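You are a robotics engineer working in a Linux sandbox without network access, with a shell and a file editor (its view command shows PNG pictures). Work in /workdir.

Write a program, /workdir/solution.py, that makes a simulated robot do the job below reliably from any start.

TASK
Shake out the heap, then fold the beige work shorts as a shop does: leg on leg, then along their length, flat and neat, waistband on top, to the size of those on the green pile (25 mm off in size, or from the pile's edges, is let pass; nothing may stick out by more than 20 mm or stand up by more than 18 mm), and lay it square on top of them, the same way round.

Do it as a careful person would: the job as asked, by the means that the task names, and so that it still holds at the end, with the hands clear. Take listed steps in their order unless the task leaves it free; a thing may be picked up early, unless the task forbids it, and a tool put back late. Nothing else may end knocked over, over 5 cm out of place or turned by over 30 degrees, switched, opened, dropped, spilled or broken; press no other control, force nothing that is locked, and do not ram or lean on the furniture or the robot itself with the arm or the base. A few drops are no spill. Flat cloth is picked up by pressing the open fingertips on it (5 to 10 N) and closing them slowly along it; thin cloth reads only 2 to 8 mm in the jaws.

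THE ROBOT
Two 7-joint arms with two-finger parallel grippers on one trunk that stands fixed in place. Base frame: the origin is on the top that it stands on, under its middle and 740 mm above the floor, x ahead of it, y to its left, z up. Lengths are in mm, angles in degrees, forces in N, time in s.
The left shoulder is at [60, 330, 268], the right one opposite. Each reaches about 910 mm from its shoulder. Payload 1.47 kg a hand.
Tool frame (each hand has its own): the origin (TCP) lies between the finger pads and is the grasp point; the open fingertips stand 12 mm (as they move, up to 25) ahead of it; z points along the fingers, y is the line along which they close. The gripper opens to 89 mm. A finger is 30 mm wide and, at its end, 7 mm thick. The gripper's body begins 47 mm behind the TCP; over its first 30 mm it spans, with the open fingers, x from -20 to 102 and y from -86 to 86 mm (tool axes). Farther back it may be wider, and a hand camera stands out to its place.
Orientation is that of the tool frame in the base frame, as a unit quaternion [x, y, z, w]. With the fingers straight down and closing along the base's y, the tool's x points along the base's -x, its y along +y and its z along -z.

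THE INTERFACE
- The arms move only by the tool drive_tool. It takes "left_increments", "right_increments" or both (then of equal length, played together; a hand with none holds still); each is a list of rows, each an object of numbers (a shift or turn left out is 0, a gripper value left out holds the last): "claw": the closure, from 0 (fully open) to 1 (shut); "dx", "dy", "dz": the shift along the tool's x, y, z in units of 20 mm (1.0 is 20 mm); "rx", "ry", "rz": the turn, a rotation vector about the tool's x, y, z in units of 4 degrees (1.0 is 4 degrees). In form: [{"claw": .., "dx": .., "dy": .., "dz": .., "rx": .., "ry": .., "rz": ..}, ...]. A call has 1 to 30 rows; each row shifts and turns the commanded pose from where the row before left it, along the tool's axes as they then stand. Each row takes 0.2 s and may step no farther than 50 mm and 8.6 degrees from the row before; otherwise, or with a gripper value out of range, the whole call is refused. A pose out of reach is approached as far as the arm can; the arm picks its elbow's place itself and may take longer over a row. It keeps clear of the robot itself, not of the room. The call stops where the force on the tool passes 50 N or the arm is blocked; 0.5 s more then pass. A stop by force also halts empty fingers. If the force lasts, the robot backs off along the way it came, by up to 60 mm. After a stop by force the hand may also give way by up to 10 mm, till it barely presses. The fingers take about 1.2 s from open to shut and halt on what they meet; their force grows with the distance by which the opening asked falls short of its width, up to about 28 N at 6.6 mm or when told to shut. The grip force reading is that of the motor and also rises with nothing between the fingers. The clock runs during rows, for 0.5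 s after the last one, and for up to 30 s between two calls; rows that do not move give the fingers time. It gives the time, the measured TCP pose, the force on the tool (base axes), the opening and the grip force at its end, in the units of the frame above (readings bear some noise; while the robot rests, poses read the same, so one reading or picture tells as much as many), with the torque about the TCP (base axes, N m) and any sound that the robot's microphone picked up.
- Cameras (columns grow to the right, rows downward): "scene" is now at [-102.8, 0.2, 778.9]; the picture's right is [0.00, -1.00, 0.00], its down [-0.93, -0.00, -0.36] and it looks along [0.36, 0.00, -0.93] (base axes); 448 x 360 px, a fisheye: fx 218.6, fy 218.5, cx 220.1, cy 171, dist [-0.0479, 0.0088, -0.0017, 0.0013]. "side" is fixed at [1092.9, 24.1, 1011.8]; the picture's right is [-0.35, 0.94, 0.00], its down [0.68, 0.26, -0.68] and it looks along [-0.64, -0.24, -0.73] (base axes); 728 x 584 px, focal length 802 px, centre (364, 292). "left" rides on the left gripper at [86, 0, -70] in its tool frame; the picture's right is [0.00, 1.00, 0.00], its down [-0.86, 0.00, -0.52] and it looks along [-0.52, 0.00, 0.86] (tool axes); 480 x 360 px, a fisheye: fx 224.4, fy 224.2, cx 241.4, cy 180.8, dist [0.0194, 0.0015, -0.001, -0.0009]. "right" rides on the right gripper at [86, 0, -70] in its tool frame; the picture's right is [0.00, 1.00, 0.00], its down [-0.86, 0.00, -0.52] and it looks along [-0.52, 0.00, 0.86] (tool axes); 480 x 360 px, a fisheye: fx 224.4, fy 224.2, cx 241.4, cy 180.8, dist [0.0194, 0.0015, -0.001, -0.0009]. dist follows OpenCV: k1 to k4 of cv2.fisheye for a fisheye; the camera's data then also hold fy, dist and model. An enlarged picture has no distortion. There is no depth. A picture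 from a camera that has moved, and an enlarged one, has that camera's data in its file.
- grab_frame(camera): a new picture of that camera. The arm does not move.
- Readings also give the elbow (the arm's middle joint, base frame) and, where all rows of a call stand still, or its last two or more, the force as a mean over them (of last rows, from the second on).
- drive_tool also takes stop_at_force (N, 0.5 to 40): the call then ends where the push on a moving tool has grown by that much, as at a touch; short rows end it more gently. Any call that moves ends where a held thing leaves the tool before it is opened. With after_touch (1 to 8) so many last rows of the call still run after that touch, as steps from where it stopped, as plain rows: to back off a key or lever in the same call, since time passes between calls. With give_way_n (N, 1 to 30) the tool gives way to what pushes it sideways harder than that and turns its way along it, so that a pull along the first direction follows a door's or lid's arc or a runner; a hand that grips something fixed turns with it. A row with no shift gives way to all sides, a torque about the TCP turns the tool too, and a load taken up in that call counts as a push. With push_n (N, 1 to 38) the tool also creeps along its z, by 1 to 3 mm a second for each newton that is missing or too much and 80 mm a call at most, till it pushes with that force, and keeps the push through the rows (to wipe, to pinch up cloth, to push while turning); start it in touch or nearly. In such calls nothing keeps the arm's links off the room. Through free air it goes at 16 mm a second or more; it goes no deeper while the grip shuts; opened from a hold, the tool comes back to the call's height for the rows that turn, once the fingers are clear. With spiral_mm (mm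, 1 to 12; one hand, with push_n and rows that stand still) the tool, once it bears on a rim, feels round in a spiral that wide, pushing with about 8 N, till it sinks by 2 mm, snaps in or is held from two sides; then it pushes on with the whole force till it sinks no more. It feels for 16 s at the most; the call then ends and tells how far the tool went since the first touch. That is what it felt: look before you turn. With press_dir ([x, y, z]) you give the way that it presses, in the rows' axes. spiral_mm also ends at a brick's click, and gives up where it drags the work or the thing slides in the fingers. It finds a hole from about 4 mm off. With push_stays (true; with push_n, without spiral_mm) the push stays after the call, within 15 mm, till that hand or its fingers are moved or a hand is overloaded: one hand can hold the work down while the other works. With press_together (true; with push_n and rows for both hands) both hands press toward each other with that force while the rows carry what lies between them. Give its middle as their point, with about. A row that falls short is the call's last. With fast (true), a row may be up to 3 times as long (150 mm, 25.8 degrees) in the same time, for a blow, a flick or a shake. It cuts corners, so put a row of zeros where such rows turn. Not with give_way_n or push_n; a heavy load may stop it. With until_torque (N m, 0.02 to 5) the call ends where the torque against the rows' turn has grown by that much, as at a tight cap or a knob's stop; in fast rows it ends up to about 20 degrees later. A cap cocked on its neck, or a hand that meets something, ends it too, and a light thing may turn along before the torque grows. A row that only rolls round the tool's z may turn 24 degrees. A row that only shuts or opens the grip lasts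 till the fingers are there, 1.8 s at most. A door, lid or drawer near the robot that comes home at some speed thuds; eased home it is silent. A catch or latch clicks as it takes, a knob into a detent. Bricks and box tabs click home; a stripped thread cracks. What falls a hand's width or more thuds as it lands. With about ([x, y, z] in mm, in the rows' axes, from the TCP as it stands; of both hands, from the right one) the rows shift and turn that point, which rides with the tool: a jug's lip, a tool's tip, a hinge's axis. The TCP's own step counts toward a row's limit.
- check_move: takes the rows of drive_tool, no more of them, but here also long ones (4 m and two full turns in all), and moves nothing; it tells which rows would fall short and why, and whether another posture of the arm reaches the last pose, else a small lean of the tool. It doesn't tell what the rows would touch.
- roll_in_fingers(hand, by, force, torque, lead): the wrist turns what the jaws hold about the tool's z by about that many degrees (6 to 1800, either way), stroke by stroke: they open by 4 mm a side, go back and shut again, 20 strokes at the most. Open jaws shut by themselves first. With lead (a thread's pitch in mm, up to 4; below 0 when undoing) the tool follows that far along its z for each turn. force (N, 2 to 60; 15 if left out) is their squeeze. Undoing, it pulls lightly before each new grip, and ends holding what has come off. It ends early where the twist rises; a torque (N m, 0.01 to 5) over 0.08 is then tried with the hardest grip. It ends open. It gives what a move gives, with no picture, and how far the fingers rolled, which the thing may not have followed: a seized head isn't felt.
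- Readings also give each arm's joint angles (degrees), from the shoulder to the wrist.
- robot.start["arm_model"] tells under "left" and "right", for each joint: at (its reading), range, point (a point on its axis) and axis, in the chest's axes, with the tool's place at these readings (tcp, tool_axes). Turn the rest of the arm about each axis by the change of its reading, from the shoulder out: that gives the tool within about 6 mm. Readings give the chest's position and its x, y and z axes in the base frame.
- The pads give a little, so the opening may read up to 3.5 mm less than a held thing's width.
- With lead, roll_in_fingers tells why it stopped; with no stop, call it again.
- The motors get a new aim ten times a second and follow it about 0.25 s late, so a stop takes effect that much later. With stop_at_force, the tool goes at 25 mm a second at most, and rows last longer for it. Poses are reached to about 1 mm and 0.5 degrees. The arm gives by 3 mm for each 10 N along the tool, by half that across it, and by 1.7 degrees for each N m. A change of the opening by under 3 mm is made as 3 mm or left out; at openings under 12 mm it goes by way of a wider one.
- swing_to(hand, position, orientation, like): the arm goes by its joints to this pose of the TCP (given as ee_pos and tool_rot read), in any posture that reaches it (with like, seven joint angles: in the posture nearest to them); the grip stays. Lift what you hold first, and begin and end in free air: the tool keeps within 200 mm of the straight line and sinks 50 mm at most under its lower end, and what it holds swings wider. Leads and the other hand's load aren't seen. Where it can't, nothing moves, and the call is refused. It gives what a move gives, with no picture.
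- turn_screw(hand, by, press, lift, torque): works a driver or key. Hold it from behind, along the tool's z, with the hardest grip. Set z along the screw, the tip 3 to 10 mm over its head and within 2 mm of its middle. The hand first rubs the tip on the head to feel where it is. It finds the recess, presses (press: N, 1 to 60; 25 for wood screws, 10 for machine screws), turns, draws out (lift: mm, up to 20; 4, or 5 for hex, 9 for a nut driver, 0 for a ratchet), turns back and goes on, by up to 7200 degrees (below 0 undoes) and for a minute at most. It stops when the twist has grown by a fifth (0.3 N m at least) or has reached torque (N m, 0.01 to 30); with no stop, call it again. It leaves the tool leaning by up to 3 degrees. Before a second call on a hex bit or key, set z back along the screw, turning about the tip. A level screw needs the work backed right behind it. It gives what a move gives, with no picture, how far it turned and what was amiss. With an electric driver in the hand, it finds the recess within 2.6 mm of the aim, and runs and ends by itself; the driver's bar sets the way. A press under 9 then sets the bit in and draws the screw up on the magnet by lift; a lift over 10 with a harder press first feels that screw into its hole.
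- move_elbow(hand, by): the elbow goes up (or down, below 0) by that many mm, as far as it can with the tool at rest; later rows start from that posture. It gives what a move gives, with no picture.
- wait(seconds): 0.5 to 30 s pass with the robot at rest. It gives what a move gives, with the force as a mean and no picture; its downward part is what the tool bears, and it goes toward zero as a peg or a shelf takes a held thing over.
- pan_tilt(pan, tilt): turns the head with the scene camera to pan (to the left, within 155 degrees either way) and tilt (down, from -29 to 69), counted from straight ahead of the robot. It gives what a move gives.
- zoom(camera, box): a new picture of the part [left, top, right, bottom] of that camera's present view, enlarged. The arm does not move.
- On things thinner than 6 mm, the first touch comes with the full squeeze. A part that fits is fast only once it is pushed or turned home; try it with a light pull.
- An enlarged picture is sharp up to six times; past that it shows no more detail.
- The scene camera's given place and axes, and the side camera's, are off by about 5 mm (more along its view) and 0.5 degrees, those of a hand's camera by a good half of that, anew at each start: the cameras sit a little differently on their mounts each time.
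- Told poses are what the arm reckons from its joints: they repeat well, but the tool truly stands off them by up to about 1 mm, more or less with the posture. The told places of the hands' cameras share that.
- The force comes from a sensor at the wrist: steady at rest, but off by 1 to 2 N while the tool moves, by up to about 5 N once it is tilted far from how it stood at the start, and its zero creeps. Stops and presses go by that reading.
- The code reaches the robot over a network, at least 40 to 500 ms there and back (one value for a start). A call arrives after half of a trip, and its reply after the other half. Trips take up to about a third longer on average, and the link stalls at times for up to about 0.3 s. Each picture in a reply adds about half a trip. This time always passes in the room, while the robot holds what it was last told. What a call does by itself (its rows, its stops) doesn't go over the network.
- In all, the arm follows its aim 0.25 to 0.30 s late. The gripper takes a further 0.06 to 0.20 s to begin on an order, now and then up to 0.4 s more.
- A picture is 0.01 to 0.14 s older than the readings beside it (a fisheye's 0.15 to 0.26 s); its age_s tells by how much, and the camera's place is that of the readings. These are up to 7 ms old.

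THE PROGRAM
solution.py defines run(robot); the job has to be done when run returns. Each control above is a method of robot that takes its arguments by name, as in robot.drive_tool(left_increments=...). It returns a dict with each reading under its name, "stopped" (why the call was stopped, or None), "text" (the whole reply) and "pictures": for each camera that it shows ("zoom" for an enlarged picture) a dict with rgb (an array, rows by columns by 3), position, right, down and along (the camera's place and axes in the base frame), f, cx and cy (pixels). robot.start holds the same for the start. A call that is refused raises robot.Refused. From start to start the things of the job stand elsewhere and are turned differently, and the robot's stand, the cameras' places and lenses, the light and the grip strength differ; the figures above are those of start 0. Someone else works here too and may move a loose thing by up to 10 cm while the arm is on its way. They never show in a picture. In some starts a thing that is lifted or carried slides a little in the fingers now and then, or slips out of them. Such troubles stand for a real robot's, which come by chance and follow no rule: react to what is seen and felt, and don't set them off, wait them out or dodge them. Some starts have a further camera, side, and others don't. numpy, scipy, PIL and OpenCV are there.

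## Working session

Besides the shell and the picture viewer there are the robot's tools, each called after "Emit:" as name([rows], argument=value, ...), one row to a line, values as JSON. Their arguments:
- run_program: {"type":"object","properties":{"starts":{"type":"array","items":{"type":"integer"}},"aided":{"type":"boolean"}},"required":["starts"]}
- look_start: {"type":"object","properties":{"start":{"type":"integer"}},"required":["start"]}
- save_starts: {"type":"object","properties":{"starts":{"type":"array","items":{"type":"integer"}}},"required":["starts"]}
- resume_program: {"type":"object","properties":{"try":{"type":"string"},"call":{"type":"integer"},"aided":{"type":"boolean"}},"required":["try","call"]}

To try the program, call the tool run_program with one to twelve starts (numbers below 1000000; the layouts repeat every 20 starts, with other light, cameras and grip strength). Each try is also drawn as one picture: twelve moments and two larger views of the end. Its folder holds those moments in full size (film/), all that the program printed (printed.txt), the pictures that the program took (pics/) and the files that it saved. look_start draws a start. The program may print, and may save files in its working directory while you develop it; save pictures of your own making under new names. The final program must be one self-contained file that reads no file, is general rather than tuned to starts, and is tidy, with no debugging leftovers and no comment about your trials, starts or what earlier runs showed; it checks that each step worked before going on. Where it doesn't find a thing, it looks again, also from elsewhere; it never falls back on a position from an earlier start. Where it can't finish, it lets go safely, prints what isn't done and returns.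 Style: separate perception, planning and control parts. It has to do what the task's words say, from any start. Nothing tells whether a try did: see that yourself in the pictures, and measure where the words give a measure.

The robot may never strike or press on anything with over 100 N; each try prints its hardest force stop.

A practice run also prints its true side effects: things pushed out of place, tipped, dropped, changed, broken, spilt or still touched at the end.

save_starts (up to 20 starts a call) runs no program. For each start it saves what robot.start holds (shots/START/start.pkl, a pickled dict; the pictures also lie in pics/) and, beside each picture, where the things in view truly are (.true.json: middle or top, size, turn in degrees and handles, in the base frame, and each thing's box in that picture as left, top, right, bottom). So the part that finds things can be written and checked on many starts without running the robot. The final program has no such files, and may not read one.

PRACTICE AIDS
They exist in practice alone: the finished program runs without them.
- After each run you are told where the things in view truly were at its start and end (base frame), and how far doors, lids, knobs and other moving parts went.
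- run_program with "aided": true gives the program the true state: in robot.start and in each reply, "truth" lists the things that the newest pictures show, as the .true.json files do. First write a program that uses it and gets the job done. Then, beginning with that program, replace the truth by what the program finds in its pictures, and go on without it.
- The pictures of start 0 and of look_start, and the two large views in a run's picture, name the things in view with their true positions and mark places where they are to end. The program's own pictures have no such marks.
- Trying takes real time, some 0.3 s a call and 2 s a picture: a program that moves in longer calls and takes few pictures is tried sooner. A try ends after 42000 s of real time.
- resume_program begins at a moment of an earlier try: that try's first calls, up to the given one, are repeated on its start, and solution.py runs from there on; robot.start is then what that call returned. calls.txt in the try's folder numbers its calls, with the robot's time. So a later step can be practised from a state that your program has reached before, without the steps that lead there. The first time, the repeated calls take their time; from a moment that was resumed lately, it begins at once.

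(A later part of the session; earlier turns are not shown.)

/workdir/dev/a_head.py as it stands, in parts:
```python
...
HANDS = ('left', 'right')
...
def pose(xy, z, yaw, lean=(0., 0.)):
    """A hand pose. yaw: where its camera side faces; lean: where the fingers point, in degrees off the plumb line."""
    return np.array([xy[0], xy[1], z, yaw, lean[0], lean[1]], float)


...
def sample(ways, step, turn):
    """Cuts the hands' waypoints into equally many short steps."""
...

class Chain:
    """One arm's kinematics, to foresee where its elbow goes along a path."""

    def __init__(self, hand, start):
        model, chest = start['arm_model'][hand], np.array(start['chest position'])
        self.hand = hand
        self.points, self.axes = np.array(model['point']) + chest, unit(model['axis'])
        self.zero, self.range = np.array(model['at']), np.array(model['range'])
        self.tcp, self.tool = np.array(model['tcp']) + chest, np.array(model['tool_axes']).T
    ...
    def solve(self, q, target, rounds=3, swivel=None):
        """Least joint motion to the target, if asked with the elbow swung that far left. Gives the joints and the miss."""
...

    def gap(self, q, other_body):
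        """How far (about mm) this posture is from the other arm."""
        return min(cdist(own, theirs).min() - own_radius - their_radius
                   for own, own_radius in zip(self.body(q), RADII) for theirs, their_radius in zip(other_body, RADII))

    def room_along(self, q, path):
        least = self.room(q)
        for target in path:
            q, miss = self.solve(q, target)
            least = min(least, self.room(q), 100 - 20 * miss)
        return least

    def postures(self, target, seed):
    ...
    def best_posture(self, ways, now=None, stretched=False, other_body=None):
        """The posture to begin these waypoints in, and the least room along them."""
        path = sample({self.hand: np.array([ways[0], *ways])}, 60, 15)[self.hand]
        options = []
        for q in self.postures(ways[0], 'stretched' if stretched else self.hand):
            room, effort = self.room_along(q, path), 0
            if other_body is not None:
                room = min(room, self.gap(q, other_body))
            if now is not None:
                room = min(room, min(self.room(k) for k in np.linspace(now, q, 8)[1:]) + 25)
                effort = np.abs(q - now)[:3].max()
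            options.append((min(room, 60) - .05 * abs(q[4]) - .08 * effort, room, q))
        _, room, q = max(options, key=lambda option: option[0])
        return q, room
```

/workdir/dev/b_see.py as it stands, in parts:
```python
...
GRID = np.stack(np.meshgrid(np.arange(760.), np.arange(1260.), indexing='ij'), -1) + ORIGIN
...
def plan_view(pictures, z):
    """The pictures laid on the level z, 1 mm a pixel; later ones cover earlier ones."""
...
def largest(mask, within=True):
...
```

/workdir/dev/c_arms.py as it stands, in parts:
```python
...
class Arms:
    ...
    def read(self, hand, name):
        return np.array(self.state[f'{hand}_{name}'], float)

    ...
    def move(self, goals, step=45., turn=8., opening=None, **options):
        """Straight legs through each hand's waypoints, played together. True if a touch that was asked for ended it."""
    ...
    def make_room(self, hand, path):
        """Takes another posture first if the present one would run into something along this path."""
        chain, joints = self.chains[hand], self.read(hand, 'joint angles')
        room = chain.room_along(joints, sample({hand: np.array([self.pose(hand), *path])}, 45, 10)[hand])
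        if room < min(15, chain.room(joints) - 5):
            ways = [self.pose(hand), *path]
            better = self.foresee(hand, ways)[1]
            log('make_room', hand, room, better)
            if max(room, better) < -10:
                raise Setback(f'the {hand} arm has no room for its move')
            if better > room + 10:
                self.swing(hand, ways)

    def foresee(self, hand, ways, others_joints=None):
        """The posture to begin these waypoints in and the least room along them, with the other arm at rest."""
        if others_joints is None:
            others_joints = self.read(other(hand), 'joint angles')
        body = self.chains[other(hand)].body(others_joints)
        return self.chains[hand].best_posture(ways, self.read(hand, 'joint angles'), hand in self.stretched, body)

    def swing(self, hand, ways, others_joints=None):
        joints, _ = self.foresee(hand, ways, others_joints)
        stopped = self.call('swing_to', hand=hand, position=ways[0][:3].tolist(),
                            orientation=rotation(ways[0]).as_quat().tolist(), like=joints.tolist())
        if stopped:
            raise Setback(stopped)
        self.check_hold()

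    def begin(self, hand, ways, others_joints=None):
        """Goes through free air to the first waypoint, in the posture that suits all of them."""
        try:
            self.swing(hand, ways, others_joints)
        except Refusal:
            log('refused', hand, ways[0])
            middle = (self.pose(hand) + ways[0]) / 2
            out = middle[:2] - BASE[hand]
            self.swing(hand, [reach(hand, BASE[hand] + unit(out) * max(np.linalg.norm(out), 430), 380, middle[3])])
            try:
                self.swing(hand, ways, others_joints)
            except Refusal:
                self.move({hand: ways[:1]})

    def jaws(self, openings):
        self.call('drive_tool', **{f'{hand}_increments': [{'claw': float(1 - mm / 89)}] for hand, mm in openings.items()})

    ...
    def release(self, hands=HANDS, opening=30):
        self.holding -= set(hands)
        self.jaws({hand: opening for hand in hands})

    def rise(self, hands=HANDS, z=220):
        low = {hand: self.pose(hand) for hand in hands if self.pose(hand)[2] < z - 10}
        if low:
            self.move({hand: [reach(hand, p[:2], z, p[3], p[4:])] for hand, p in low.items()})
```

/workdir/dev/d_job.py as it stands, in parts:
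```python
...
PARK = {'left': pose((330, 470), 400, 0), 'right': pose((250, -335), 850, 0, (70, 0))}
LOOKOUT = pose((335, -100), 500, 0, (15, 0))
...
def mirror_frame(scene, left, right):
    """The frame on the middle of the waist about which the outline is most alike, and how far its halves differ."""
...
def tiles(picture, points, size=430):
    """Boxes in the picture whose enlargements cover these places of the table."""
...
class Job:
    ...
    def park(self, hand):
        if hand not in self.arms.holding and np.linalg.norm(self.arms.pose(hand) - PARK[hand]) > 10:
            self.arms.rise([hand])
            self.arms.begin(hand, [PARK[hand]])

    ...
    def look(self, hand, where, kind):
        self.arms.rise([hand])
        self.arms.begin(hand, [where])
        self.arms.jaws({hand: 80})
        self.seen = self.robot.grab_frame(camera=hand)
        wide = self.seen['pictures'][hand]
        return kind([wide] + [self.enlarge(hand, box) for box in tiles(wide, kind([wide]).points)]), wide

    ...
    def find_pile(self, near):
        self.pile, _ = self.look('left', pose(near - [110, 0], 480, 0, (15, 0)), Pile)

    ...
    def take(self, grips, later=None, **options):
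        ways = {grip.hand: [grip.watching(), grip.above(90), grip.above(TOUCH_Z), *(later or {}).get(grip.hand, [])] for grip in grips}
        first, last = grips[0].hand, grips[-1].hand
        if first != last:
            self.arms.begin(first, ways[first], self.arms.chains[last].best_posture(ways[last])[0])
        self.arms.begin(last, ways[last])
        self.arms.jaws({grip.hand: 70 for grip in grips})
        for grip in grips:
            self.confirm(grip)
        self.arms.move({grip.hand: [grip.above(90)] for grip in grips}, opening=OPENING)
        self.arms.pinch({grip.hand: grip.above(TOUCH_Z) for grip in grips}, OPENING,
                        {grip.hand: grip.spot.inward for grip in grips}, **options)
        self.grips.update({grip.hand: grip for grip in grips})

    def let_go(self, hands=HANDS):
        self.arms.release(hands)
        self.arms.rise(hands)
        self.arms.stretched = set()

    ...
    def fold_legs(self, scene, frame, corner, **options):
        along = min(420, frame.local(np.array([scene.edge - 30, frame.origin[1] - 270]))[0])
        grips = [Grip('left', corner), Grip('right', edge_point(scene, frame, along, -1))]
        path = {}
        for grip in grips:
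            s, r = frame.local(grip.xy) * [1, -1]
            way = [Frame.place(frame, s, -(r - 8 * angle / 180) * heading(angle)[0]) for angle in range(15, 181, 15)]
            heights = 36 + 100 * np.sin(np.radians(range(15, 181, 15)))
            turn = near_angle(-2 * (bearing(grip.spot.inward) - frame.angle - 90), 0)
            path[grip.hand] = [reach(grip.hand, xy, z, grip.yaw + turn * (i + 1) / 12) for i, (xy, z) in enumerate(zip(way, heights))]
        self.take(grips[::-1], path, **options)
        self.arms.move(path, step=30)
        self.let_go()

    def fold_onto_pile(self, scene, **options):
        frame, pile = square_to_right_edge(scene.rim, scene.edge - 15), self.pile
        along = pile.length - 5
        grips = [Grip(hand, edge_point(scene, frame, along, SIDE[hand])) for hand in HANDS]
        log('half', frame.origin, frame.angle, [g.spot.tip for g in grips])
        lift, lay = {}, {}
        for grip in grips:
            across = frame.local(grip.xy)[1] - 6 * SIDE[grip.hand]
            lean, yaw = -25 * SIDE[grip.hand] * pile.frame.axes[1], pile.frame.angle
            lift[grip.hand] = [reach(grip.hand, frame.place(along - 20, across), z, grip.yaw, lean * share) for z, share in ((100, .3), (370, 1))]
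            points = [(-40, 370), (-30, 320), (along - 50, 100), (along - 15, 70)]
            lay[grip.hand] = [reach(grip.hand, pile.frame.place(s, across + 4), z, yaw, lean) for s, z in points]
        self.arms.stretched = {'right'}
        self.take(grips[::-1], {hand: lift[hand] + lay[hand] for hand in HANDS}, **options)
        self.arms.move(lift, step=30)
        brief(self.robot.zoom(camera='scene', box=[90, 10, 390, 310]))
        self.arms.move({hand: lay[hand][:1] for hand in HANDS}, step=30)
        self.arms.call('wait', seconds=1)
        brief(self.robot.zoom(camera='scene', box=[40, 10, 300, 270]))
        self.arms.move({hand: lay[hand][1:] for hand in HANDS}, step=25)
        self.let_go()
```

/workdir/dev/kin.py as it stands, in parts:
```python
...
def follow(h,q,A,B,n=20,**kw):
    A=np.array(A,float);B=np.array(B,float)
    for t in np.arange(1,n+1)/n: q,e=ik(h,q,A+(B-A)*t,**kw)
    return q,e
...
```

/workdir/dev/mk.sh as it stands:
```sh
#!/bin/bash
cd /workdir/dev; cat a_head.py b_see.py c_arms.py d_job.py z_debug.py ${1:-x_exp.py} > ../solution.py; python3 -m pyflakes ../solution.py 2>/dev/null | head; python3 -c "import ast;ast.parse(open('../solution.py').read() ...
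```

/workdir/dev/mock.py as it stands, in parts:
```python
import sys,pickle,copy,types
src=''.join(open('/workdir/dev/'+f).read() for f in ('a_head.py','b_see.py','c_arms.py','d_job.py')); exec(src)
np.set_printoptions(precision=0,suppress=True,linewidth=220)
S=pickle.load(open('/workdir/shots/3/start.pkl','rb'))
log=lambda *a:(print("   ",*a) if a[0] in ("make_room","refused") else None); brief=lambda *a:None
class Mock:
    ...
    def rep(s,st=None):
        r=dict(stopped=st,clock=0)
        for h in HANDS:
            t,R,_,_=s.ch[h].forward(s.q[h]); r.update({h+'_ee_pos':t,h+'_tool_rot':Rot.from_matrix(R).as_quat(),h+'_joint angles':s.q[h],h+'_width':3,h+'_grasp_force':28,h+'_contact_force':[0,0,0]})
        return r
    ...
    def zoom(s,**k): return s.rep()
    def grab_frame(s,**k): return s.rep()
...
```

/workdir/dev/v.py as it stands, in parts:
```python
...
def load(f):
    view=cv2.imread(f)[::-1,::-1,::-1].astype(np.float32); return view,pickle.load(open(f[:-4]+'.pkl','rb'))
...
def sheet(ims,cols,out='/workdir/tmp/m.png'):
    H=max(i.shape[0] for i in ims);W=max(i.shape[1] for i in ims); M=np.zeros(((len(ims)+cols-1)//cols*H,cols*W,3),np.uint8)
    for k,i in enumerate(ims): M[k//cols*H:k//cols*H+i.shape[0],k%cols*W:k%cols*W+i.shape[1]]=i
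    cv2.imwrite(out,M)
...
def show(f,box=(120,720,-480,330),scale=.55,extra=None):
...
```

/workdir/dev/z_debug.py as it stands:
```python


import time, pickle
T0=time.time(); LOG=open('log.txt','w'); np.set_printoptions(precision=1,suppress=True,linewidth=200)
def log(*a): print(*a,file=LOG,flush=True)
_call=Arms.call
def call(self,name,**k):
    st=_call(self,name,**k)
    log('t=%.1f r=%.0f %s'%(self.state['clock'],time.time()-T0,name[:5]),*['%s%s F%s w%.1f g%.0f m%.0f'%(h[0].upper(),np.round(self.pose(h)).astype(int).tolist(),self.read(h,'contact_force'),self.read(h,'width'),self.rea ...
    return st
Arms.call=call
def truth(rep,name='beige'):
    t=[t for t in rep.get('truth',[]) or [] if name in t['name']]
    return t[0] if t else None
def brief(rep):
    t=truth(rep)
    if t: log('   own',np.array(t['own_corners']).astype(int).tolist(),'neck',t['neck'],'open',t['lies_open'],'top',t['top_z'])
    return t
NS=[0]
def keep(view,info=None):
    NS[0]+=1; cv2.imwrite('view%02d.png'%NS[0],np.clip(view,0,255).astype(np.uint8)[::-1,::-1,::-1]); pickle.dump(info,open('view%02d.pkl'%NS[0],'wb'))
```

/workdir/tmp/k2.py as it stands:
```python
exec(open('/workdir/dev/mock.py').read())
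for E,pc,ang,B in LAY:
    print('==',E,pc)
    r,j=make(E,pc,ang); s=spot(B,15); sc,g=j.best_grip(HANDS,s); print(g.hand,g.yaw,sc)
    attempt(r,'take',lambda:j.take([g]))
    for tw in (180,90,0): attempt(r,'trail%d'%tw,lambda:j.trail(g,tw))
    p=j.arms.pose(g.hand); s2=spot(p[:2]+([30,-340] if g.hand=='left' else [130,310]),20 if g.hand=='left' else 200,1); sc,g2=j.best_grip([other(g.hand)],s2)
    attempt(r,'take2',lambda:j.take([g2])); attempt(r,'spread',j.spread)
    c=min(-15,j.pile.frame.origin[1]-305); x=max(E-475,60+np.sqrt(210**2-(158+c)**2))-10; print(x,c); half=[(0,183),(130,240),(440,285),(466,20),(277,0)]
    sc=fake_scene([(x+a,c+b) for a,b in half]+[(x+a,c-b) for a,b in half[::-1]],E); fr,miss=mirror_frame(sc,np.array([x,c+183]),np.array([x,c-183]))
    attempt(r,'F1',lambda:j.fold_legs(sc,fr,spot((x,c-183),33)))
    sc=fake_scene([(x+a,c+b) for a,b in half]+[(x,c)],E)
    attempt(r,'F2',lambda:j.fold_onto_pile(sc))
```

```bash
cd /workdir/dev; python3 - <<'E'
a=open('a_head.py').read()
a=a.replace('''    def gap(self, q, other_body):
        """How far (about mm) this posture is from the other arm."""
        return min(cdist(own, theirs).min() - own_radius - their_radius
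                   for own, own_radius in zip(self.body(q), RADII) for theirs, their_radius in zip(other_body, RADII))

''','')
a=a.replace('''    def room_along(self, q, path):
        least = self.room(q)
        for target in path:
            q, miss = self.solve(q, target)
            least = min(least, self.room(q), 100 - 20 * miss)
        return least
''','''    def follow(self, q, path):
        """The postures that the arm will take along the path, and the least room among them."""
        postures, least = [q], self.room(q)
        for target in path:
            q, miss = self.solve(q, target)
            postures.append(q)
            least = min(least, self.room(q), 100 - 20 * miss)
        return postures, least
''')
a=a.replace("room, effort = self.room_along(q, path), 0","room, effort = self.follow(q, path)[1], 0")
a=a.replace("room = min(room, self.gap(q, other_body))","room = min(room, gap(self.body(q), other_body) - 20)")
a=a.replace('''class Chain:''','''def gap(body, other_body):
    """How far (about mm) two arms are apart."""
    return min(cdist(own, theirs).min() - own_radius - their_radius
               for own, own_radius in zip(body, RADII) for theirs, their_radius in zip(other_body, RADII))


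class Chain:''')
a+='''

def best_pair(chains, ways, stretched):
    """The postures for both arms to begin their waypoints in, so that they keep clear of each other too."""
    paths = sample({hand: np.array(way) for hand, way in ways.items()}, 70, 20)
    options = {hand: [] for hand in HANDS}
    for hand, chain in chains.items():
        for q in chain.postures(ways[hand][0], 'stretched' if hand in stretched else hand):
            postures, room = chain.follow(q, paths[hand])
            options[hand].append((q, room, [chain.body(k) for k in postures]))
    pairs = []
    for left, left_room, left_bodies in options['left']:
        for right, right_room, right_bodies in options['right']:
            rooms = np.minimum([left_room, right_room, min(map(gap, left_bodies, right_bodies)) - 35], 70)
            pairs.append((rooms.min() + .2 * rooms.sum() - .05 * abs(left[4]), {'left': left, 'right': right}, rooms))
    best = max(pairs, key=lambda pair: pair[0])
    log('pair_room', best[2], best[1])
    return best[1]
'''
open('a_head.py','w').write(a)
c=open('c_arms.py').read()
c=c.replace("room = chain.room_along(joints, sample({hand: np.array([self.pose(hand), *path])}, 45, 10)[hand])","room = chain.follow(joints, sample({hand: np.array([self.pose(hand), *path])}, 45, 10)[hand])[1]")
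c=c.replace('''    def swing(self, hand, ways, others_joints=None):
        joints, _ = self.foresee(hand, ways, others_joints)
''','''    def swing(self, hand, ways, joints=None):
        if joints is None:
            joints, _ = self.foresee(hand, ways)
''')
c=c.replace("def begin(self, hand, ways, others_joints=None):","def begin(self, hand, ways, joints=None):").replace("self.swing(hand, ways, others_joints)","self.swing(hand, ways, joints)")
c=c.replace('''    def jaws(self, openings):''','''    def begin_both(self, ways):
        postures = best_pair(self.chains, ways, self.stretched)
        for hand in HANDS[::-1]:
            self.begin(hand, ways[hand], postures[hand])

    def jaws(self, openings):''')
open('c_arms.py','w').write(c)
d=open('d_job.py').read()
d=d.replace('''        first, last = grips[0].hand, grips[-1].hand
        if first != last:
            self.arms.begin(first, ways[first], self.arms.chains[last].best_posture(ways[last])[0])
        self.arms.begin(last, ways[last])
''','''        if len(grips) == 2:
            self.arms.begin_both(ways)
        else:
            self.arms.begin(grips[0].hand, ways[grips[0].hand])
''')
d=d.replace('''        self.take(grips[::-1], path, **options)
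        self.arms.move(path, step=30)
        self.let_go()
''','''        self.arms.stretched = {'right'}
        self.take(grips[::-1], path, **options)
        self.arms.move(path, step=30)
        self.let_go(z=100)
''')
d=d.replace('''    def let_go(self, hands=HANDS):
        self.arms.release(hands)
        self.arms.rise(hands)
''','''    def let_go(self, hands=HANDS, z=220):
        self.arms.release(hands)
        self.arms.rise(hands, z)
''')
d=d.replace("            self.arms.rise([hand])\n            self.arms.begin(hand, [PARK[hand]])","            self.arms.rise([hand], 100)\n            self.arms.begin(hand, [PARK[hand]])")
open('d_job.py','w').write(d)
z=open('z_debug.py').read()
z=z.replace("(st or '')[:100])","(st or '')[:100],'|',*[self.read(h,'joint angles').round().astype(int).tolist() for h in HANDS],'gap %.0f'%gap(*[self.chains[h].body(self.read(h,'joint angles')) for h in HANDS]))")
open('z_debug.py','w').write(z)
m=open('mock.py').read()
m=m.replace('("make_room","refused")','("make_room","refused","pair_room")')
open('mock.py','w').write(m)
E
cat > x_f1.py <<'E'

def snap(job,tag):
    job.park('left'); sc,wide=job.look('right',LOOKOUT,Scene); job.edge=job.edge or sc.edge; t=brief(job.seen); keep(sc.view,dict(t=t,V=tag,edge=job.edge)); log('VIEW',NS[0],tag,t); return sc
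def finish(job,robot):
    a=job.arms; p=job.pile; job.park('left'); job.park('right')
    a.begin('left',[pose(p.points.mean(0)-[110,0],480,0,(15,0))]); a.jaws({'left':80}); rep=robot.grab_frame(camera='left'); w=rep['pictures']['left']
    keep(plan_view([w]+[robot.zoom(camera='left',box=b)['pictures']['zoom'] for b in tiles(w,p.points)],45),dict(t=brief(rep),V='end')); log(truth(rep))
def setup(robot):
    if 'arm_model' not in robot.start:
        S=pickle.load(open('/workdir/shots/3/start.pkl','rb')); robot.start['arm_model']=S['arm_model']; log('borrowed model')
    return Job(robot)
def run(robot):
    job=setup(robot); a=job.arms
    sc=snap(job,'flat'); job.find_pile(GRID[largest(sc.colours['green'])].mean(0)); p=job.pile; job.park('left')
    cs=sorted([c for c in sc.corners if c.tip[0]<300],key=lambda c:c.tip[1]); r,l=cs[0],cs[-1]; fr,miss=mirror_frame(sc,l.tip,r.tip); log('pair',l.tip,r.tip,fr.origin,fr.angle,miss)
    try:
        log('F1'); job.fold_legs(sc,fr,r); sc=snap(job,'F1')
        log('F2'); job.fold_onto_pile(sc,sweep=0 if p.frame.angle>4 else 10)
    except Setback as e:
        log('SETBACK',e); a.release(); return
    finish(job,robot)
E
cd ..; python3 tmp/k2.py | grep -E '==|F1|F2|pair' | cut -c1-250; dev/mk.sh x_f1.py; for s in 4 7 10; do grep -n -B1 -m3 'swing_to' <(tac runs/017_start$s/calls.txt) | head -0; grep '^pile' runs/017_start$s/log.txt; done
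```

```text
== 576 (366, 461)
    pair_room [65. 36. 61.] {'left': array([ -1.,  15.,  82., 122., -18.,  57.,  34.]), 'right': array([  8.,  -9.,   0., 135.,   0.,  54.,  16.])}
F1 L 71 R 36 gap 99 miss 0
    pair_room [70. 61. 18.] {'left': array([ 17., -22.,   0., 147.,   0.,  55.,  24.]), 'right': array([ 39.,  -0.,   5., 126.,   0.,  55.,  43.])}
F2 L 122 R 61 gap 54 miss 0
== 677 (486, 466)
    pair_room [68. 42. 59.] {'left': array([  0.,  15.,  82., 122., -18.,  57.,  34.]), 'right': array([  5.,   5.,  -0., 119.,   0.,  56.,  13.])}
F1 L 72 R 42 gap 94 miss 0
    pair_room [70. -1. 18.] {'left': array([ 17., -22.,   0., 147.,   0.,  55.,  25.]), 'right': array([-48., -22.,  87., 125.,  26.,  59.,  24.])}
F2 L 124 R (22, [621.0, 345.0, 70.0], [-122, -87, 146, 29, 107, 24, -22]) gap 54 miss 0
== 670 (474, 388)
    pair_room [70. 34. 33.] {'left': array([ 29.,  19.,  52., 109., -17.,  60.,  31.]), 'right': array([ -0.,   8.,  -0., 116.,   0.,  56.,   8.])}
F1 L 80 R 34 gap 71 miss 0
    pair_room [70. 53. 18.] {'left': array([ 22., -12.,   0., 138.,   0.,  54.,  30.]), 'right': array([ 36.,  -1.,   0., 127.,   0.,  55.,  36.])}
F2 L 133 R 53 gap 54 miss 0
== 580 (372, 500)
    pair_room [65. 37. 61.] {'left': array([ -1.,  15.,  82., 122., -18.,  57.,  34.]), 'right': array([  8.,  -8.,   0., 134.,   0.,  54.,  17.])}
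F1 L 71 R 37 gap 99 miss 0
    pair_room [70. 44. 18.] {'left': array([ 35., -23., -17., 147.,  -8.,  56.,  31.]), 'right': array([ 39.,  -0.,   5., 126.,   0.,  55.,  43.])}
F2 L 122 R 44 gap 54 miss 0
pile [339.1 324.9] 6.0 277.41905665825277 306.14439610311223 None
pile [336.3 228.5] 1.0 274.1183523265169 303.6549049966929 None
pile [336.4 314.3] 1.0 272.55821724601856 300.82704487801067 None
```

Emit:
resume_program(try="017_start4", call=77, aided=true)

```text
start 4: the program ran to its end; ended at 249 s after 52 calls; force stops 0; side effects: none; picture: runs/019_start4/film.png
truly, at the start (base frame, mm): beige work shorts middle [516.0, -269.0, 30.0], its own corners (two of the hem, then the upper outer ends) [[565.0, -280.0, 1.0], [564.0, -168.0, 1.0], [449.0, -142.0, 4.0], [419.0, -283.0, 3.0]], the middle of its top edge [495.0, -188.0, 1.0], 19% lying open
truly, at the end (base frame, mm): beige work shorts middle [286.0, 407.0, 37.0], its own corners (two of the hem, then the upper outer ends) [[283.0, 567.0, 8.0], [352.0, 354.0, 36.0], [232.0, 431.0, 2.0], [212.0, 525.0, 7.0]], the middle of its top edge [224.0, 335.0, 1.0], 24% lying open; duster middle [214.0, 553.0, 14.0], its own corners [[291.0, 479.0, 1.0], [232.0, 562.0, 1.0], [237.0, 610.0, 29.0], [133.0, 445.0, 2.0]], 30% lying open; folded green shorts middle [465.0, 500.0, 24.0], turned 97.0 degrees; folded green shorts middle [471.0, 498.0, 8.0], turned 95.0 degrees
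```

Emit:
resume_program(try="017_start10", call=93, aided=true)

```text
start 10: the program ran to its end; ended at 279 s after 60 calls; force stops 0; side effects: none; picture: runs/020_start10/film.png
truly, at the start (base frame, mm): beige work shorts middle [449.0, -259.0, 30.0], its own corners (two of the hem, then the upper outer ends) [[498.0, -248.0, 1.0], [453.0, -146.0, 1.0], [337.0, -169.0, 4.0], [366.0, -310.0, 3.0]], the middle of its top edge [398.0, -192.0, 1.0], 19% lying open
truly, at the end (base frame, mm): beige work shorts middle [477.0, 397.0, 45.0], its own corners (two of the hem, then the upper outer ends) [[425.0, 573.0, 54.0], [374.0, 336.0, 33.0], [304.0, 384.0, 24.0], [330.0, 468.0, 35.0]], the middle of its top edge [369.0, 296.0, 46.0], 34% lying open
```

```bash
cd /workdir; ls runs | tail -3; ls -l --time-style=full-iso runs/019*/solution.py runs/019*/log.txt runs/020*/solution.py runs/020*/log.txt
```

```text
018_start8
019_start4
020_start10
-rw-r--r-- 1 agent agent  8357 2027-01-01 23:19:20.026834117 +0000 runs/019_start4/log.txt
-rw-r--r-- 1 agent agent 41221 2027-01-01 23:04:30.473552732 +0000 runs/019_start4/solution.py
-rw-r--r-- 1 agent agent 10067 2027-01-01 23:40:05.118181115 +0000 runs/020_start10/log.txt
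-rw-r--r-- 1 agent agent 41221 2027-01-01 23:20:01.068255874 +0000 runs/020_start10/solution.py
```

```bash
cd /workdir; cut -c1-215 runs/019_start4/log.txt; cut -c1-200 runs/020_start10/log.txt | tail -32; python3 - <<'E'
exec(open('/workdir/dev/v.py').read().split("if __name__")[0])
sheet([show('/workdir/runs/%s/view%02d.png'%(r,k),box=(120,720,-380,700),scale=.5) for r in ('019_start4','020_start10') for k in (1,2,3)],3)
E
```

```text
t=146.8 r=554 swing L[331, 470, 400, 0, 0, 0] F[ 0.3 -0.3  0.4] w29.6 g0 m265 R[335, -100, 500, 0, 15, 0] F[ 0.2  0.1 -0.4] w79.6 g0 m105  | [17, -38, -28, 117, -16, 98, -8] [-25, -39, 38, 97, 21, 99, 16] gap 392
t=148.0 r=555 drive L[331, 470, 400, 0, 0, 0] F[ 0.3 -0.5  0.5] w29.6 g0 m265 R[335, -100, 500, 0, 15, 0] F[ 0.2  0.2 -0.1] w79.6 g0 m105  | [17, -38, -28, 117, -16, 98, -8] [-25, -39, 38, 97, 21, 99, 16] gap 392
   own [[671, -293, 16], [671, 255, 15], [203, 177, 11], [197, -187, 7]] neck [219.0, -13.0, 2.0] open 0.93 top 27.0
VIEW 1 flat {'name': 'beige work shorts', 'centre': [437.0, -17.0, 3.0], 'corners': [[671.0, -293.0, 16.0], [672.0, 256.0, 2.0], [203.0, 177.0, 11.0], [200.0, -198.0, 20.0]], 'top_z': 27.0, 'own_corners': [[671.0, -
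t=154.7 r=562 swing L[370, 492, 480, 0, 15, 0] F[ 0.4 -1.1 -0.1] w29.6 g0 m243 R[335, -100, 500, 0, 15, 0] F[ 0.2 -0.1 -0.2] w79.6 g0 m105  | [11, -35, -26, 106, -11, 91, -14] [-25, -39, 38, 97, 21, 99, 16] gap 405
t=156.8 r=563 drive L[370, 492, 480, 0, 15, 0] F[ 0.2 -1.  -0.2] w79.6 g0 m243 R[335, -100, 500, 0, 15, 0] F[ 0.2  0.  -0.2] w79.6 g0 m105  | [11, -34, -26, 106, -11, 91, -14] [-25, -39, 38, 97, 21, 99, 16] gap 405
t=160.5 r=566 swing L[330, 470, 400, 0, 0, 0] F[0.2 0.  0.9] w79.6 g0 m232 R[335, -100, 500, 0, 15, 0] F[ 0.1  0.  -0.3] w79.6 g0 m105  | [7, -35, -22, 117, -13, 96, -12] [-25, -39, 38, 97, 21, 99, 16] gap 389
pair [200.3 178.2] [ 197.1 -202. ] [198.7 -17.9] 0.017528294015946244 6.4025106
F1
pair_room [70.  38.  44.2] {'left': array([  2.9,  29.7,  86.3, 118.6, -33.5,  63.7,  57.5]), 'right': array([  2.3,   3.7,   0.1, 120.8,  -0. ,  55.5,   2.5])}
t=163.9 r=569 swing L[330, 470, 400, 0, 0, 0] F[0.1 0.1 0.7] w79.6 g0 m232 R[533, -309, 181, 0, 0, 0] F[ 0.1 -0.2  0. ] w79.6 g0 m36  | [7, -35, -22, 117, -13, 96, -12] [-5, 4, 8, 121, -1, 56, 3] gap 554
refused left [ 139.1 -138.5  180.   -47.5    0.     0. ]
t=167.2 r=571 swing L[374, 38, 380, -24, 0, 0] F[0.3 0.  0.5] w79.6 g0 m175 R[533, -310, 181, 0, 0, 0] F[ 0.2 -0.2  0.1] w79.6 g0 m36  | [41, -9, 2, 102, 0, 87, 19] [-5, 4, 8, 121, -1, 56, 3] gap 221
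t=170.9 r=573 swing L[138, -139, 180, -47, 0, 0] F[0.1 0.1 0.7] w79.6 g0 m81 R[533, -310, 181, 0, 0, 0] F[ 0.2 -0.2  0.1] w79.6 g0 m36  | [4, 27, 85, 119, -31, 62, 56] [-5, 4, 8, 121, -1, 56, 3] gap 79
t=173.5 r=574 drive L[139, -139, 180, -47, 0, 0] F[0.2 0.  0.5] w69.6 g0 m81 R[533, -310, 180, 0, 0, 0] F[ 0.  -0.2  0.1] w69.6 g0 m36  | [4, 27, 85, 119, -31, 62, 56] [-5, 4, 8, 121, -1, 55, 3] gap 79
confirm right [ 618.8 -310. ] [0.1 4.1]
confirm left [ 197.1 -202. ] [0.5 1.1]
t=179.7 r=580 drive L[206, -194, 91, -48, 0, 0] F[0.  0.1 0.5] w31.6 g0 m137 R[619, -295, 91, 0, 0, 0] F[ 0.3 -0.2  0.1] w31.6 g0 m33  | [22, 42, 61, 107, -44, 58, 55] [-3, 26, 7, 106, -4, 48, 6] gap 94
t=182.0 r=585 drive L[205, -193, 40, -48, 0, 0] F[0.1 0.1 0.7] w31.6 g0 m141 R[619, -295, 39, 0, 0, 0] F[ 0.1 -0.2  0.1] w31.6 g0 m33  | [26, 46, 56, 108, -48, 53, 58] [-2, 32, 6, 107, -5, 42, 7] gap 114
t=185.2 r=599 drive L[206, -194, 29, -48, 0, 0] F[1.8 2.6 7.6] w3.2 g29 m142 R[620, -295, 27, 0, 0, 0] F[-1.1  0.   6.6] w2.4 g28 m33  | [27, 47, 54, 108, -49, 52, 58] [-2, 33, 6, 107, -5, 40, 8] gap 118
t=186.7 r=609 drive L[206, -193, 33, -48, 0, 0] F[1.4 1.  1.1] w2.8 g28 m141 R[619, -296, 30, 0, 0, 0] F[0.  0.  0.2] w2.4 g28 m33  | [26, 46, 55, 108, -48, 52, 58] [-2, 33, 6, 107, -5, 41, 7] gap 117
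t=193.6 r=655 drive L[207, 150, 38, 47, -6, 8] F[2.1 0.8 4.5] w2.8 g28 m97 R[619, 257, 38, 0, 24, 25] F[-1.7 -1.2  1.6] w2.4 g27 m64  | [-76, 26, 118, 166, -35, 43, 124] [42, 65, 7, 63, -14, 18, 54] gap 129
t=196.4 r=677 drive L[208, 150, 38, 47, -6, 8] F[-0.1  0.4  0.9] w29.6 g0 m98 R[619, 256, 38, 0, 24, 25] F[0.  0.7 1.7] w30.0 g0 m64  | [-76, 26, 118, 166, -35, 44, 123] [42, 65, 7, 62, -14, 18, 54] gap 128
t=198.6 r=688 drive L[206, 150, 97, 47, -6, 8] F[ 0.1 -0.1  0.7] w30.0 g0 m120 R[620, 256, 100, 0, 24, 25] F[0.1 0.2 0.2] w30.4 g0 m90  | [-82, 41, 129, 163, -34, 62, 126] [41, 58, 8, 64, -13, 23, 53] gap 126
t=203.3 r=692 swing L[330, 469, 400, 0, 0, 0] F[-0.1 -0.1  0.1] w30.0 g0 m98 R[620, 256, 99, 0, 24, 25] F[0.  0.1 0.3] w30.4 g0 m90  | [-67, -36, 25, 117, 14, 97, -45] [41, 58, 8, 64, -13, 23, 53] gap 275
t=205.8 r=693 drive L[330, 469, 400, 0, 0, 0] F[-0.1 -0.2  0.2] w30.0 g0 m99 R[619, 256, 219, 0, 25, 27] F[0.3 0.  0.3] w30.4 g0 m105  | [-67, -36, 25, 117, 14, 97, -45] [41, 49, 9, 62, -11, 33, 52] gap 240
t=208.8 r=695 swing L[330, 469, 400, 0, 0, 0] F[-0.2 -0.1  0.1] w30.0 g0 m98 R[335, -100, 500, 0, 15, 0] F[ 0.4 -0.2  0. ] w30.4 g0 m71  | [-67, -36, 25, 117, 14, 97, -45] [-1, -30, 29, 99, 8, 94, 28] gap 240
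t=210.8 r=697 drive L[330, 469, 400, 0, 0, 0] F[-0.1 -0.2  0.1] w30.0 g0 m98 R[335, -100, 499, 0, 15, 0] F[ 0.3 -0.1 -0.1] w80.0 g0 m71  | [-67, -36, 25, 117, 14, 97, -45] [-1, -30, 29, 99, 8, 95, 28] gap 239
   own [[674, 266, 13], [668, 265, 2], [200, 172, 5], [203, 155, 17]] neck [215.0, -9.0, 8.0] open 0.46 top 43.0
VIEW 2 F1 {'name': 'beige work shorts', 'centre': [433.0, 119.0, 7.0], 'corners': [[665.0, 35.0, 12.0], [673.0, 280.0, 12.0], [200.0, 172.0, 5.0], [216.0, -10.0, 18.0]], 'top_z': 43.0, 'own_corners': [[674.0, 266.0,
F2
half [208.9 -22.1] 5.0 [array([457.5, 258.9]), array([479.9,   2.3])]
pair_room [ 70.  -35.4  22.9] {'left': array([ 14.7, -25.8,  -0. , 149.9,  -0. ,  55.9,  22.1]), 'right': array([126.5,  29.4, -93. , 123.1,  33.4,  63. ,  -4.3])}
t=217.8 r=704 swing L[330, 469, 400, 0, 0, 0] F[-0.3 -0.1  0.1] w30.0 g0 m98 R[400, -28, 179, 21, 0, 0] F[ 0.1 -0.1 -0.3] w80.0 g0 m105  | [-67, -36, 25, 117, 14, 97, -45] [126, 28, -93, 123, 33, 62, -4] gap 190
t=220.7 r=706 swing L[372, 247, 180, 7, 0, 0] F[0.1 0.1 0.9] w30.0 g0 m212 R[400, -28, 179, 21, 0, 0] F[ 0.2 -0.4 -0.3] w80.0 g0 m105  | [14, -26, 1, 150, 0, 56, 22] [126, 28, -93, 123, 33, 62, -4] gap 95
t=222.5 r=707 drive L[372, 248, 180, 7, 0, 0] F[0.3 0.  0.6] w70.0 g0 m211 R[400, -28, 179, 21, 0, 0] F[ 0.1 -0.2 -0.3] w70.0 g0 m105  | [14, -26, 1, 150, 0, 56, 22] [126, 28, -93, 123, 33, 62, -4] gap 95
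confirm right [479.9   2.3] [-0.3  0.4]
confirm left [457.5 258.9] [ 0.7 -5.9]
t=228.8 r=713 drive L[460, 243, 91, 7, 0, 0] F[ 0.2 -0.1  0.4] w32.0 g0 m165 R[476, 12, 91, 21, 0, 0] F[ 0.1 -0.3 -0.2] w32.0 g0 m78  | [13, 2, 0, 140, -1, 38, 20] [93, 42, -63, 108, 44, 58, -10] gap 52
t=230.3 r=717 drive L[459, 242, 39, 7, 0, 0] F[0.  0.  0.6] w32.0 g0 m123 R[476, 13, 40, 21, 0, 0] F[ 0.  -0.2  0.5] w32.0 g0 m78  | [13, 10, 0, 141, 0, 30, 19] [89, 46, -56, 109, 48, 53, -13] gap 53
t=234.2 r=756 drive L[461, 241, 29, 8, 0, -1] F[ 1.3 -1.1  5.6] w2.4 g28 m109 R[477, 16, 32, 21, 0, 1] F[-1.1  1.6  7.4] w8.0 g28 m79  | [12, 11, 0, 142, 1, 27, 19] [88, 46, -55, 109, 49, 52, -13] gap 51
t=235.5 r=769 drive L[459, 241, 33, 8, 0, 0] F[ 0.3 -2.2  0.2] w2.4 g28 m115 R[475, 15, 36, 21, 0, 0] F[0.1 2.8 1. ] w6.8 g27 m79  | [12, 10, 0, 142, 1, 28, 19] [88, 46, -55, 109, 49, 52, -13] gap 51
t=239.7 r=812 drive L[441, 239, 369, 7, 2, -25] F[ 0.7  0.5 -0.3] w2.4 g28 m206 R[460, 18, 369, 21, -3, 25] F[-0.1 -0.1 -1.9] w6.4 g28 m98  | [9, -21, -8, 119, 22, 80, 5] [117, 7, -89, 98, 31, 74, 1] gap 107
   own [[462, 249, 167], [531, 38, 37], [408, 80, 45], [405, 170, 113]] neck [400.0, -17.0, 116.0] open 0.14 top 370.0
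t=244.1 r=850 drive L[274, 566, 371, 6, 3, -25] F[ 0.6  0.  -0.3] w2.4 g28 m247 R[299, 343, 370, 6, -1, 29] F[ 0.3  0.  -1.6] w6.4 g28 m53  | [-3, -23, -45, 109, 4, 103, -37] [99, 42, -60, 60, 55, 74, 42] gap 110
t=246.1 r=866 wait L[274, 565, 371, 6, 3, -25] F[ 0.3  0.1 -0.3] w2.4 g29 m247 R[298, 343, 370, 6, -1, 29] F[ 0.3  0.  -1.7] w6.4 g28 m52  | [-3, -23, -45, 109, 4, 103, -37] [99, 42, -60, 61, 55, 74, 42] gap 109
   own [[291, 574, 169], [356, 354, 34], [236, 421, 51], [232, 498, 114]] neck [221.0, 313.0, 121.0] open 0.15 top 371.0
make_room right -52.44962709303532 -33.17047896799714
SETBACK the right arm has no room for its move
t=248.9 r=889 drive L[274, 565, 371, 6, 3, -25] F[0.4 0.2 0.7] w29.6 g0 m247 R[298, 343, 370, 6, -1, 29] F[ 0.1 -0.3  0.1] w30.4 g0 m52  | [-3, -23, -45, 109, 4, 103, -37] [99, 42, -60, 61, 55, 74, 42] gap 109
t=215.1 r=863 swing L[330, 470, 400, 0, 0, 0] F[0.1 0.3 0.1] w29.6 g0 m232 R[335, -100, 500, 0, 15, 0] F[-0.2 -0.6  0.2] w30.4 g0 m70  | [7, -35, -22, 117, -12, 96, -12] [-1, -30, 29, 99, 8, 94, 28] g
t=217.1 r=864 drive L[330, 470, 400, 0, 0, 0] F[0.3 0.2 0. ] w29.6 g0 m232 R[336, -100, 500, 0, 15, 0] F[-0.1 -0.6 -0.2] w80.3 g0 m71  | [7, -35, -22, 117, -12, 96, -12] [-1, -30, 29, 98, 8, 95, 28] g
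   own [[674, 275, 13], [673, 272, 2], [199, 167, 5], [206, 152, 12]] neck [234.0, -10.0, 14.0] open 0.48 top 39.0
VIEW 2 F1 {'name': 'beige work shorts', 'centre': [436.0, 123.0, 7.0], 'corners': [[669.0, 19.0, 4.0], [671.0, 290.0, 13.0], [199.0, 167.0, 5.0], [213.0, 0.0, 16.0]], 'top_z': 39.0, 'own_corners': [[6
F2
half [204.8 -10.9] 4.0 [array([454. , 265.7]), array([472.3,   3.9])]
pair_room [70.  39.5 18.9] {'left': array([ 14.3, -26.6,  -0. , 150.5,  -0. ,  56.1,  24.2]), 'right': array([121.3,   7.5, -78.1, 123.2,   9. ,  55.6,  33.4])}
t=223.4 r=870 swing L[330, 470, 400, 0, 0, 0] F[0.2 0.1 0.2] w29.6 g0 m232 R[387, -4, 180, 5, 0, 0] F[-0.2 -0.1 -0.2] w80.3 g0 m105  | [7, -35, -22, 117, -12, 96, -12] [118, 6, -74, 123, 7, 56, 35] ga
t=225.4 r=871 swing L[369, 250, 180, 10, 0, 0] F[ 0.1  0.2 -0.3] w29.6 g0 m213 R[387, -4, 180, 5, 0, 0] F[ 0.  -0.3 -0.1] w80.3 g0 m105  | [14, -27, 0, 151, 0, 56, 24] [117, 6, -74, 123, 7, 56, 35] ga
t=227.4 r=872 drive L[369, 251, 180, 10, 0, 0] F[ 0.2  0.1 -0.1] w69.4 g0 m213 R[387, -4, 180, 5, 0, 0] F[-0.2 -0.3 -0.1] w70.6 g0 m105  | [14, -27, 0, 151, 0, 56, 24] [117, 6, -74, 123, 7, 56, 35] ga
confirm right [472.3   3.9] [ 0.1 -2.9]
confirm left [454.  265.7] [  3.1 -11.3]
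t=232.1 r=878 drive L[459, 244, 90, 10, 0, 0] F[0.7 0.1 0.4] w31.6 g0 m166 R[472, 12, 90, 5, 0, 0] F[ 0.1 -0.2 -0.2] w32.4 g0 m105  | [13, 2, -1, 140, 0, 38, 22] [86, 34, -52, 110, 33, 52, 12] gap 46
t=233.5 r=882 drive L[459, 243, 40, 10, 0, 0] F[0.6 0.2 0. ] w31.6 g0 m118 R[471, 11, 40, 5, 0, 0] F[ 0.1 -0.2  0.1] w32.4 g0 m105  | [13, 9, -1, 142, 0, 29, 22] [83, 39, -48, 111, 39, 47, 9] gap 47
t=241.1 r=956 drive L[463, 234, 29, 10, 0, 0] F[0.  1.4 7.2] w2.7 g9 m110 R[473, 23, 29, 4, 0, 0] F[ 0.1 -0.1  7. ] w7.0 g14 m103  | [14, 12, 0, 141, 0, 27, 23] [82, 41, -46, 109, 40, 47, 10] gap 26
t=242.3 r=968 drive L[460, 234, 33, 10, 0, 0] F[ 0.4  0.4 -0.1] w2.3 g8 m115 R[471, 22, 33, 4, 0, 0] F[ 0.3 -0.1 -0.2] w5.9 g11 m103  | [14, 11, 0, 141, 0, 28, 23] [83, 40, -46, 110, 40, 47, 10] gap 2
t=244.0 r=985 drive L[460, 234, 33, 10, 0, 0] F[0.4 0.4 0. ] w5.1 g0 m115 R[471, 22, 33, 4, 0, 0] F[-0.1 -0.5  0.3] w9.0 g1 m103  | [14, 11, 0, 141, 0, 28, 23] [83, 40, -46, 110, 40, 47, 10] gap 27
t=246.2 r=1004 drive L[460, 234, 33, 10, 0, 0] F[0.7 0.5 0. ] w2.3 g26 m115 R[471, 22, 33, 4, 0, 0] F[ 0.1 -0.3  0. ] w5.5 g20 m103  | [14, 11, 0, 141, 0, 28, 23] [83, 40, -46, 110, 40, 47, 10] gap 27
t=249.8 r=1037 drive L[434, 246, 371, 10, 1, -25] F[ 0.7  0.1 -0.8] w2.3 g26 m207 R[452, 18, 370, 5, -1, 25] F[ 0.5 -0.1 -1.6] w5.5 g20 m50  | [9, -21, -9, 118, 22, 83, 7] [97, -6, -61, 103, 17, 66, 2
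   own [[456, 258, 156], [531, 25, 35], [407, 86, 57], [385, 161, 121]] neck [376.0, -10.0, 134.0] open 0.18 top 369.0
t=254.6 r=1079 drive L[290, 557, 369, 2, 1, -25] F[ 0.4  0.2 -0.5] w2.3 g26 m248 R[297, 329, 370, 2, -1, 25] F[ 0.2  0.5 -1.4] w5.5 g20 m70  | [-1, -21, -44, 108, 5, 104, -40] [92, 35, -44, 61, 39, 72
t=256.5 r=1095 wait L[290, 557, 369, 2, 1, -25] F[ 0.6  0.4 -0.7] w2.3 g26 m248 R[297, 329, 370, 2, -1, 25] F[ 0.4  0.  -1.7] w5.5 g19 m70  | [-1, -21, -44, 108, 5, 104, -40] [92, 35, -44, 61, 39, 72,
   own [[307, 565, 155], [370, 334, 35], [251, 403, 59], [247, 471, 118]] neck [227.0, 301.0, 133.0] open 0.17 top 370.0
t=262.3 r=1153 drive L[584, 566, 71, 2, 1, -25] F[0.2 0.4 0.5] w2.3 g26 m241 R[590, 336, 72, 1, 25, 57] F[ 0.2 -0.4  1.2] w5.5 g19 m49  | [-7, 46, -35, 85, 46, 78, -54] [56, 72, -7, 48, 104, 15, -39] 
t=264.7 r=1177 drive L[584, 565, 71, 2, 1, -25] F[ 0.8  0.4 -0.2] w30.4 g0 m241 R[590, 336, 71, 2, 25, 57] F[ 1.2 -0.1  1.8] w29.2 g0 m50  | [-7, 46, -35, 85, 46, 78, -54] [56, 72, -7, 49, 104, 15, -3
t=267.4 r=1195 drive L[584, 565, 219, 1, 0, -25] F[ 0.5  0.7 -0.2] w30.4 g0 m245 R[589, 336, 220, 1, 25, 57] F[ 1.6 -0.3  0.5] w29.6 g0 m64  | [-8, 37, -38, 74, 40, 94, -46] [60, 56, -14, 59, 85, 18, 
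t=270.0 r=1197 swing L[330, 470, 399, 0, 0, 0] F[ 0.7  0.4 -0.2] w30.4 g0 m147 R[589, 336, 220, 2, 25, 57] F[ 1.7 -0.7  0.3] w29.6 g0 m64  | [-28, -32, 0, 118, 0, 94, -27] [60, 56, -14, 59, 85, 18, -1
t=273.4 r=1199 swing L[330, 470, 399, 0, 0, 0] F[0.5 0.6 0.1] w30.4 g0 m148 R[250, -336, 850, 0, 70, 0] F[ 1.4 -1.3  0.5] w29.6 g0 m48  | [-28, -31, 0, 118, 0, 94, -27] [-9, -41, -2, 68, 9, 84, -5] ga
t=274.8 r=1200 swing L[370, 454, 479, 0, 15, 0] F[0.5 0.6 0. ] w30.4 g0 m149 R[250, -335, 850, 0, 70, 0] F[ 1.2 -1.1  0.4] w29.6 g0 m48  | [-26, -32, 0, 109, 6, 90, -25] [-9, -41, -2, 68, 9, 84, -5] g
t=277.6 r=1202 drive L[370, 454, 480, 0, 15, 0] F[ 0.5  0.4 -0.1] w80.3 g0 m149 R[250, -335, 850, 0, 70, 0] F[ 1.1 -1.1  0.3] w29.6 g0 m48  | [-26, -32, -1, 109, 6, 90, -25] [-9, -41, -2, 68, 9, 84, -
   own [[425, 573, 54], [374, 336, 33], [304, 384, 24], [330, 468, 35]] neck [369.0, 296.0, 46.0] open 0.34 top 87.0
{'name': 'beige work shorts', 'centre': [477.0, 397.0, 45.0], 'corners': [[549.0, 236.0, 10.0], [596.0, 583.0, 39.0], [319.0, 478.0, 45.0], [369.0, 284.0, 30.0]], 'top_z': 87.0, 'own_corners': [[425.0[ WARN:0@0.592] global loadsave.cpp:275 findDecoder imread_('/workdir/runs/019_start4/view03.png'): can't open/read file: check file path/integrity
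Traceback (most recent call last):
  File "<stdin>", line 2, in <module>
  File "<string>", line 15, in show
  File "<string>", line 4, in load
TypeError: 'NoneType' object is not subscriptable
```

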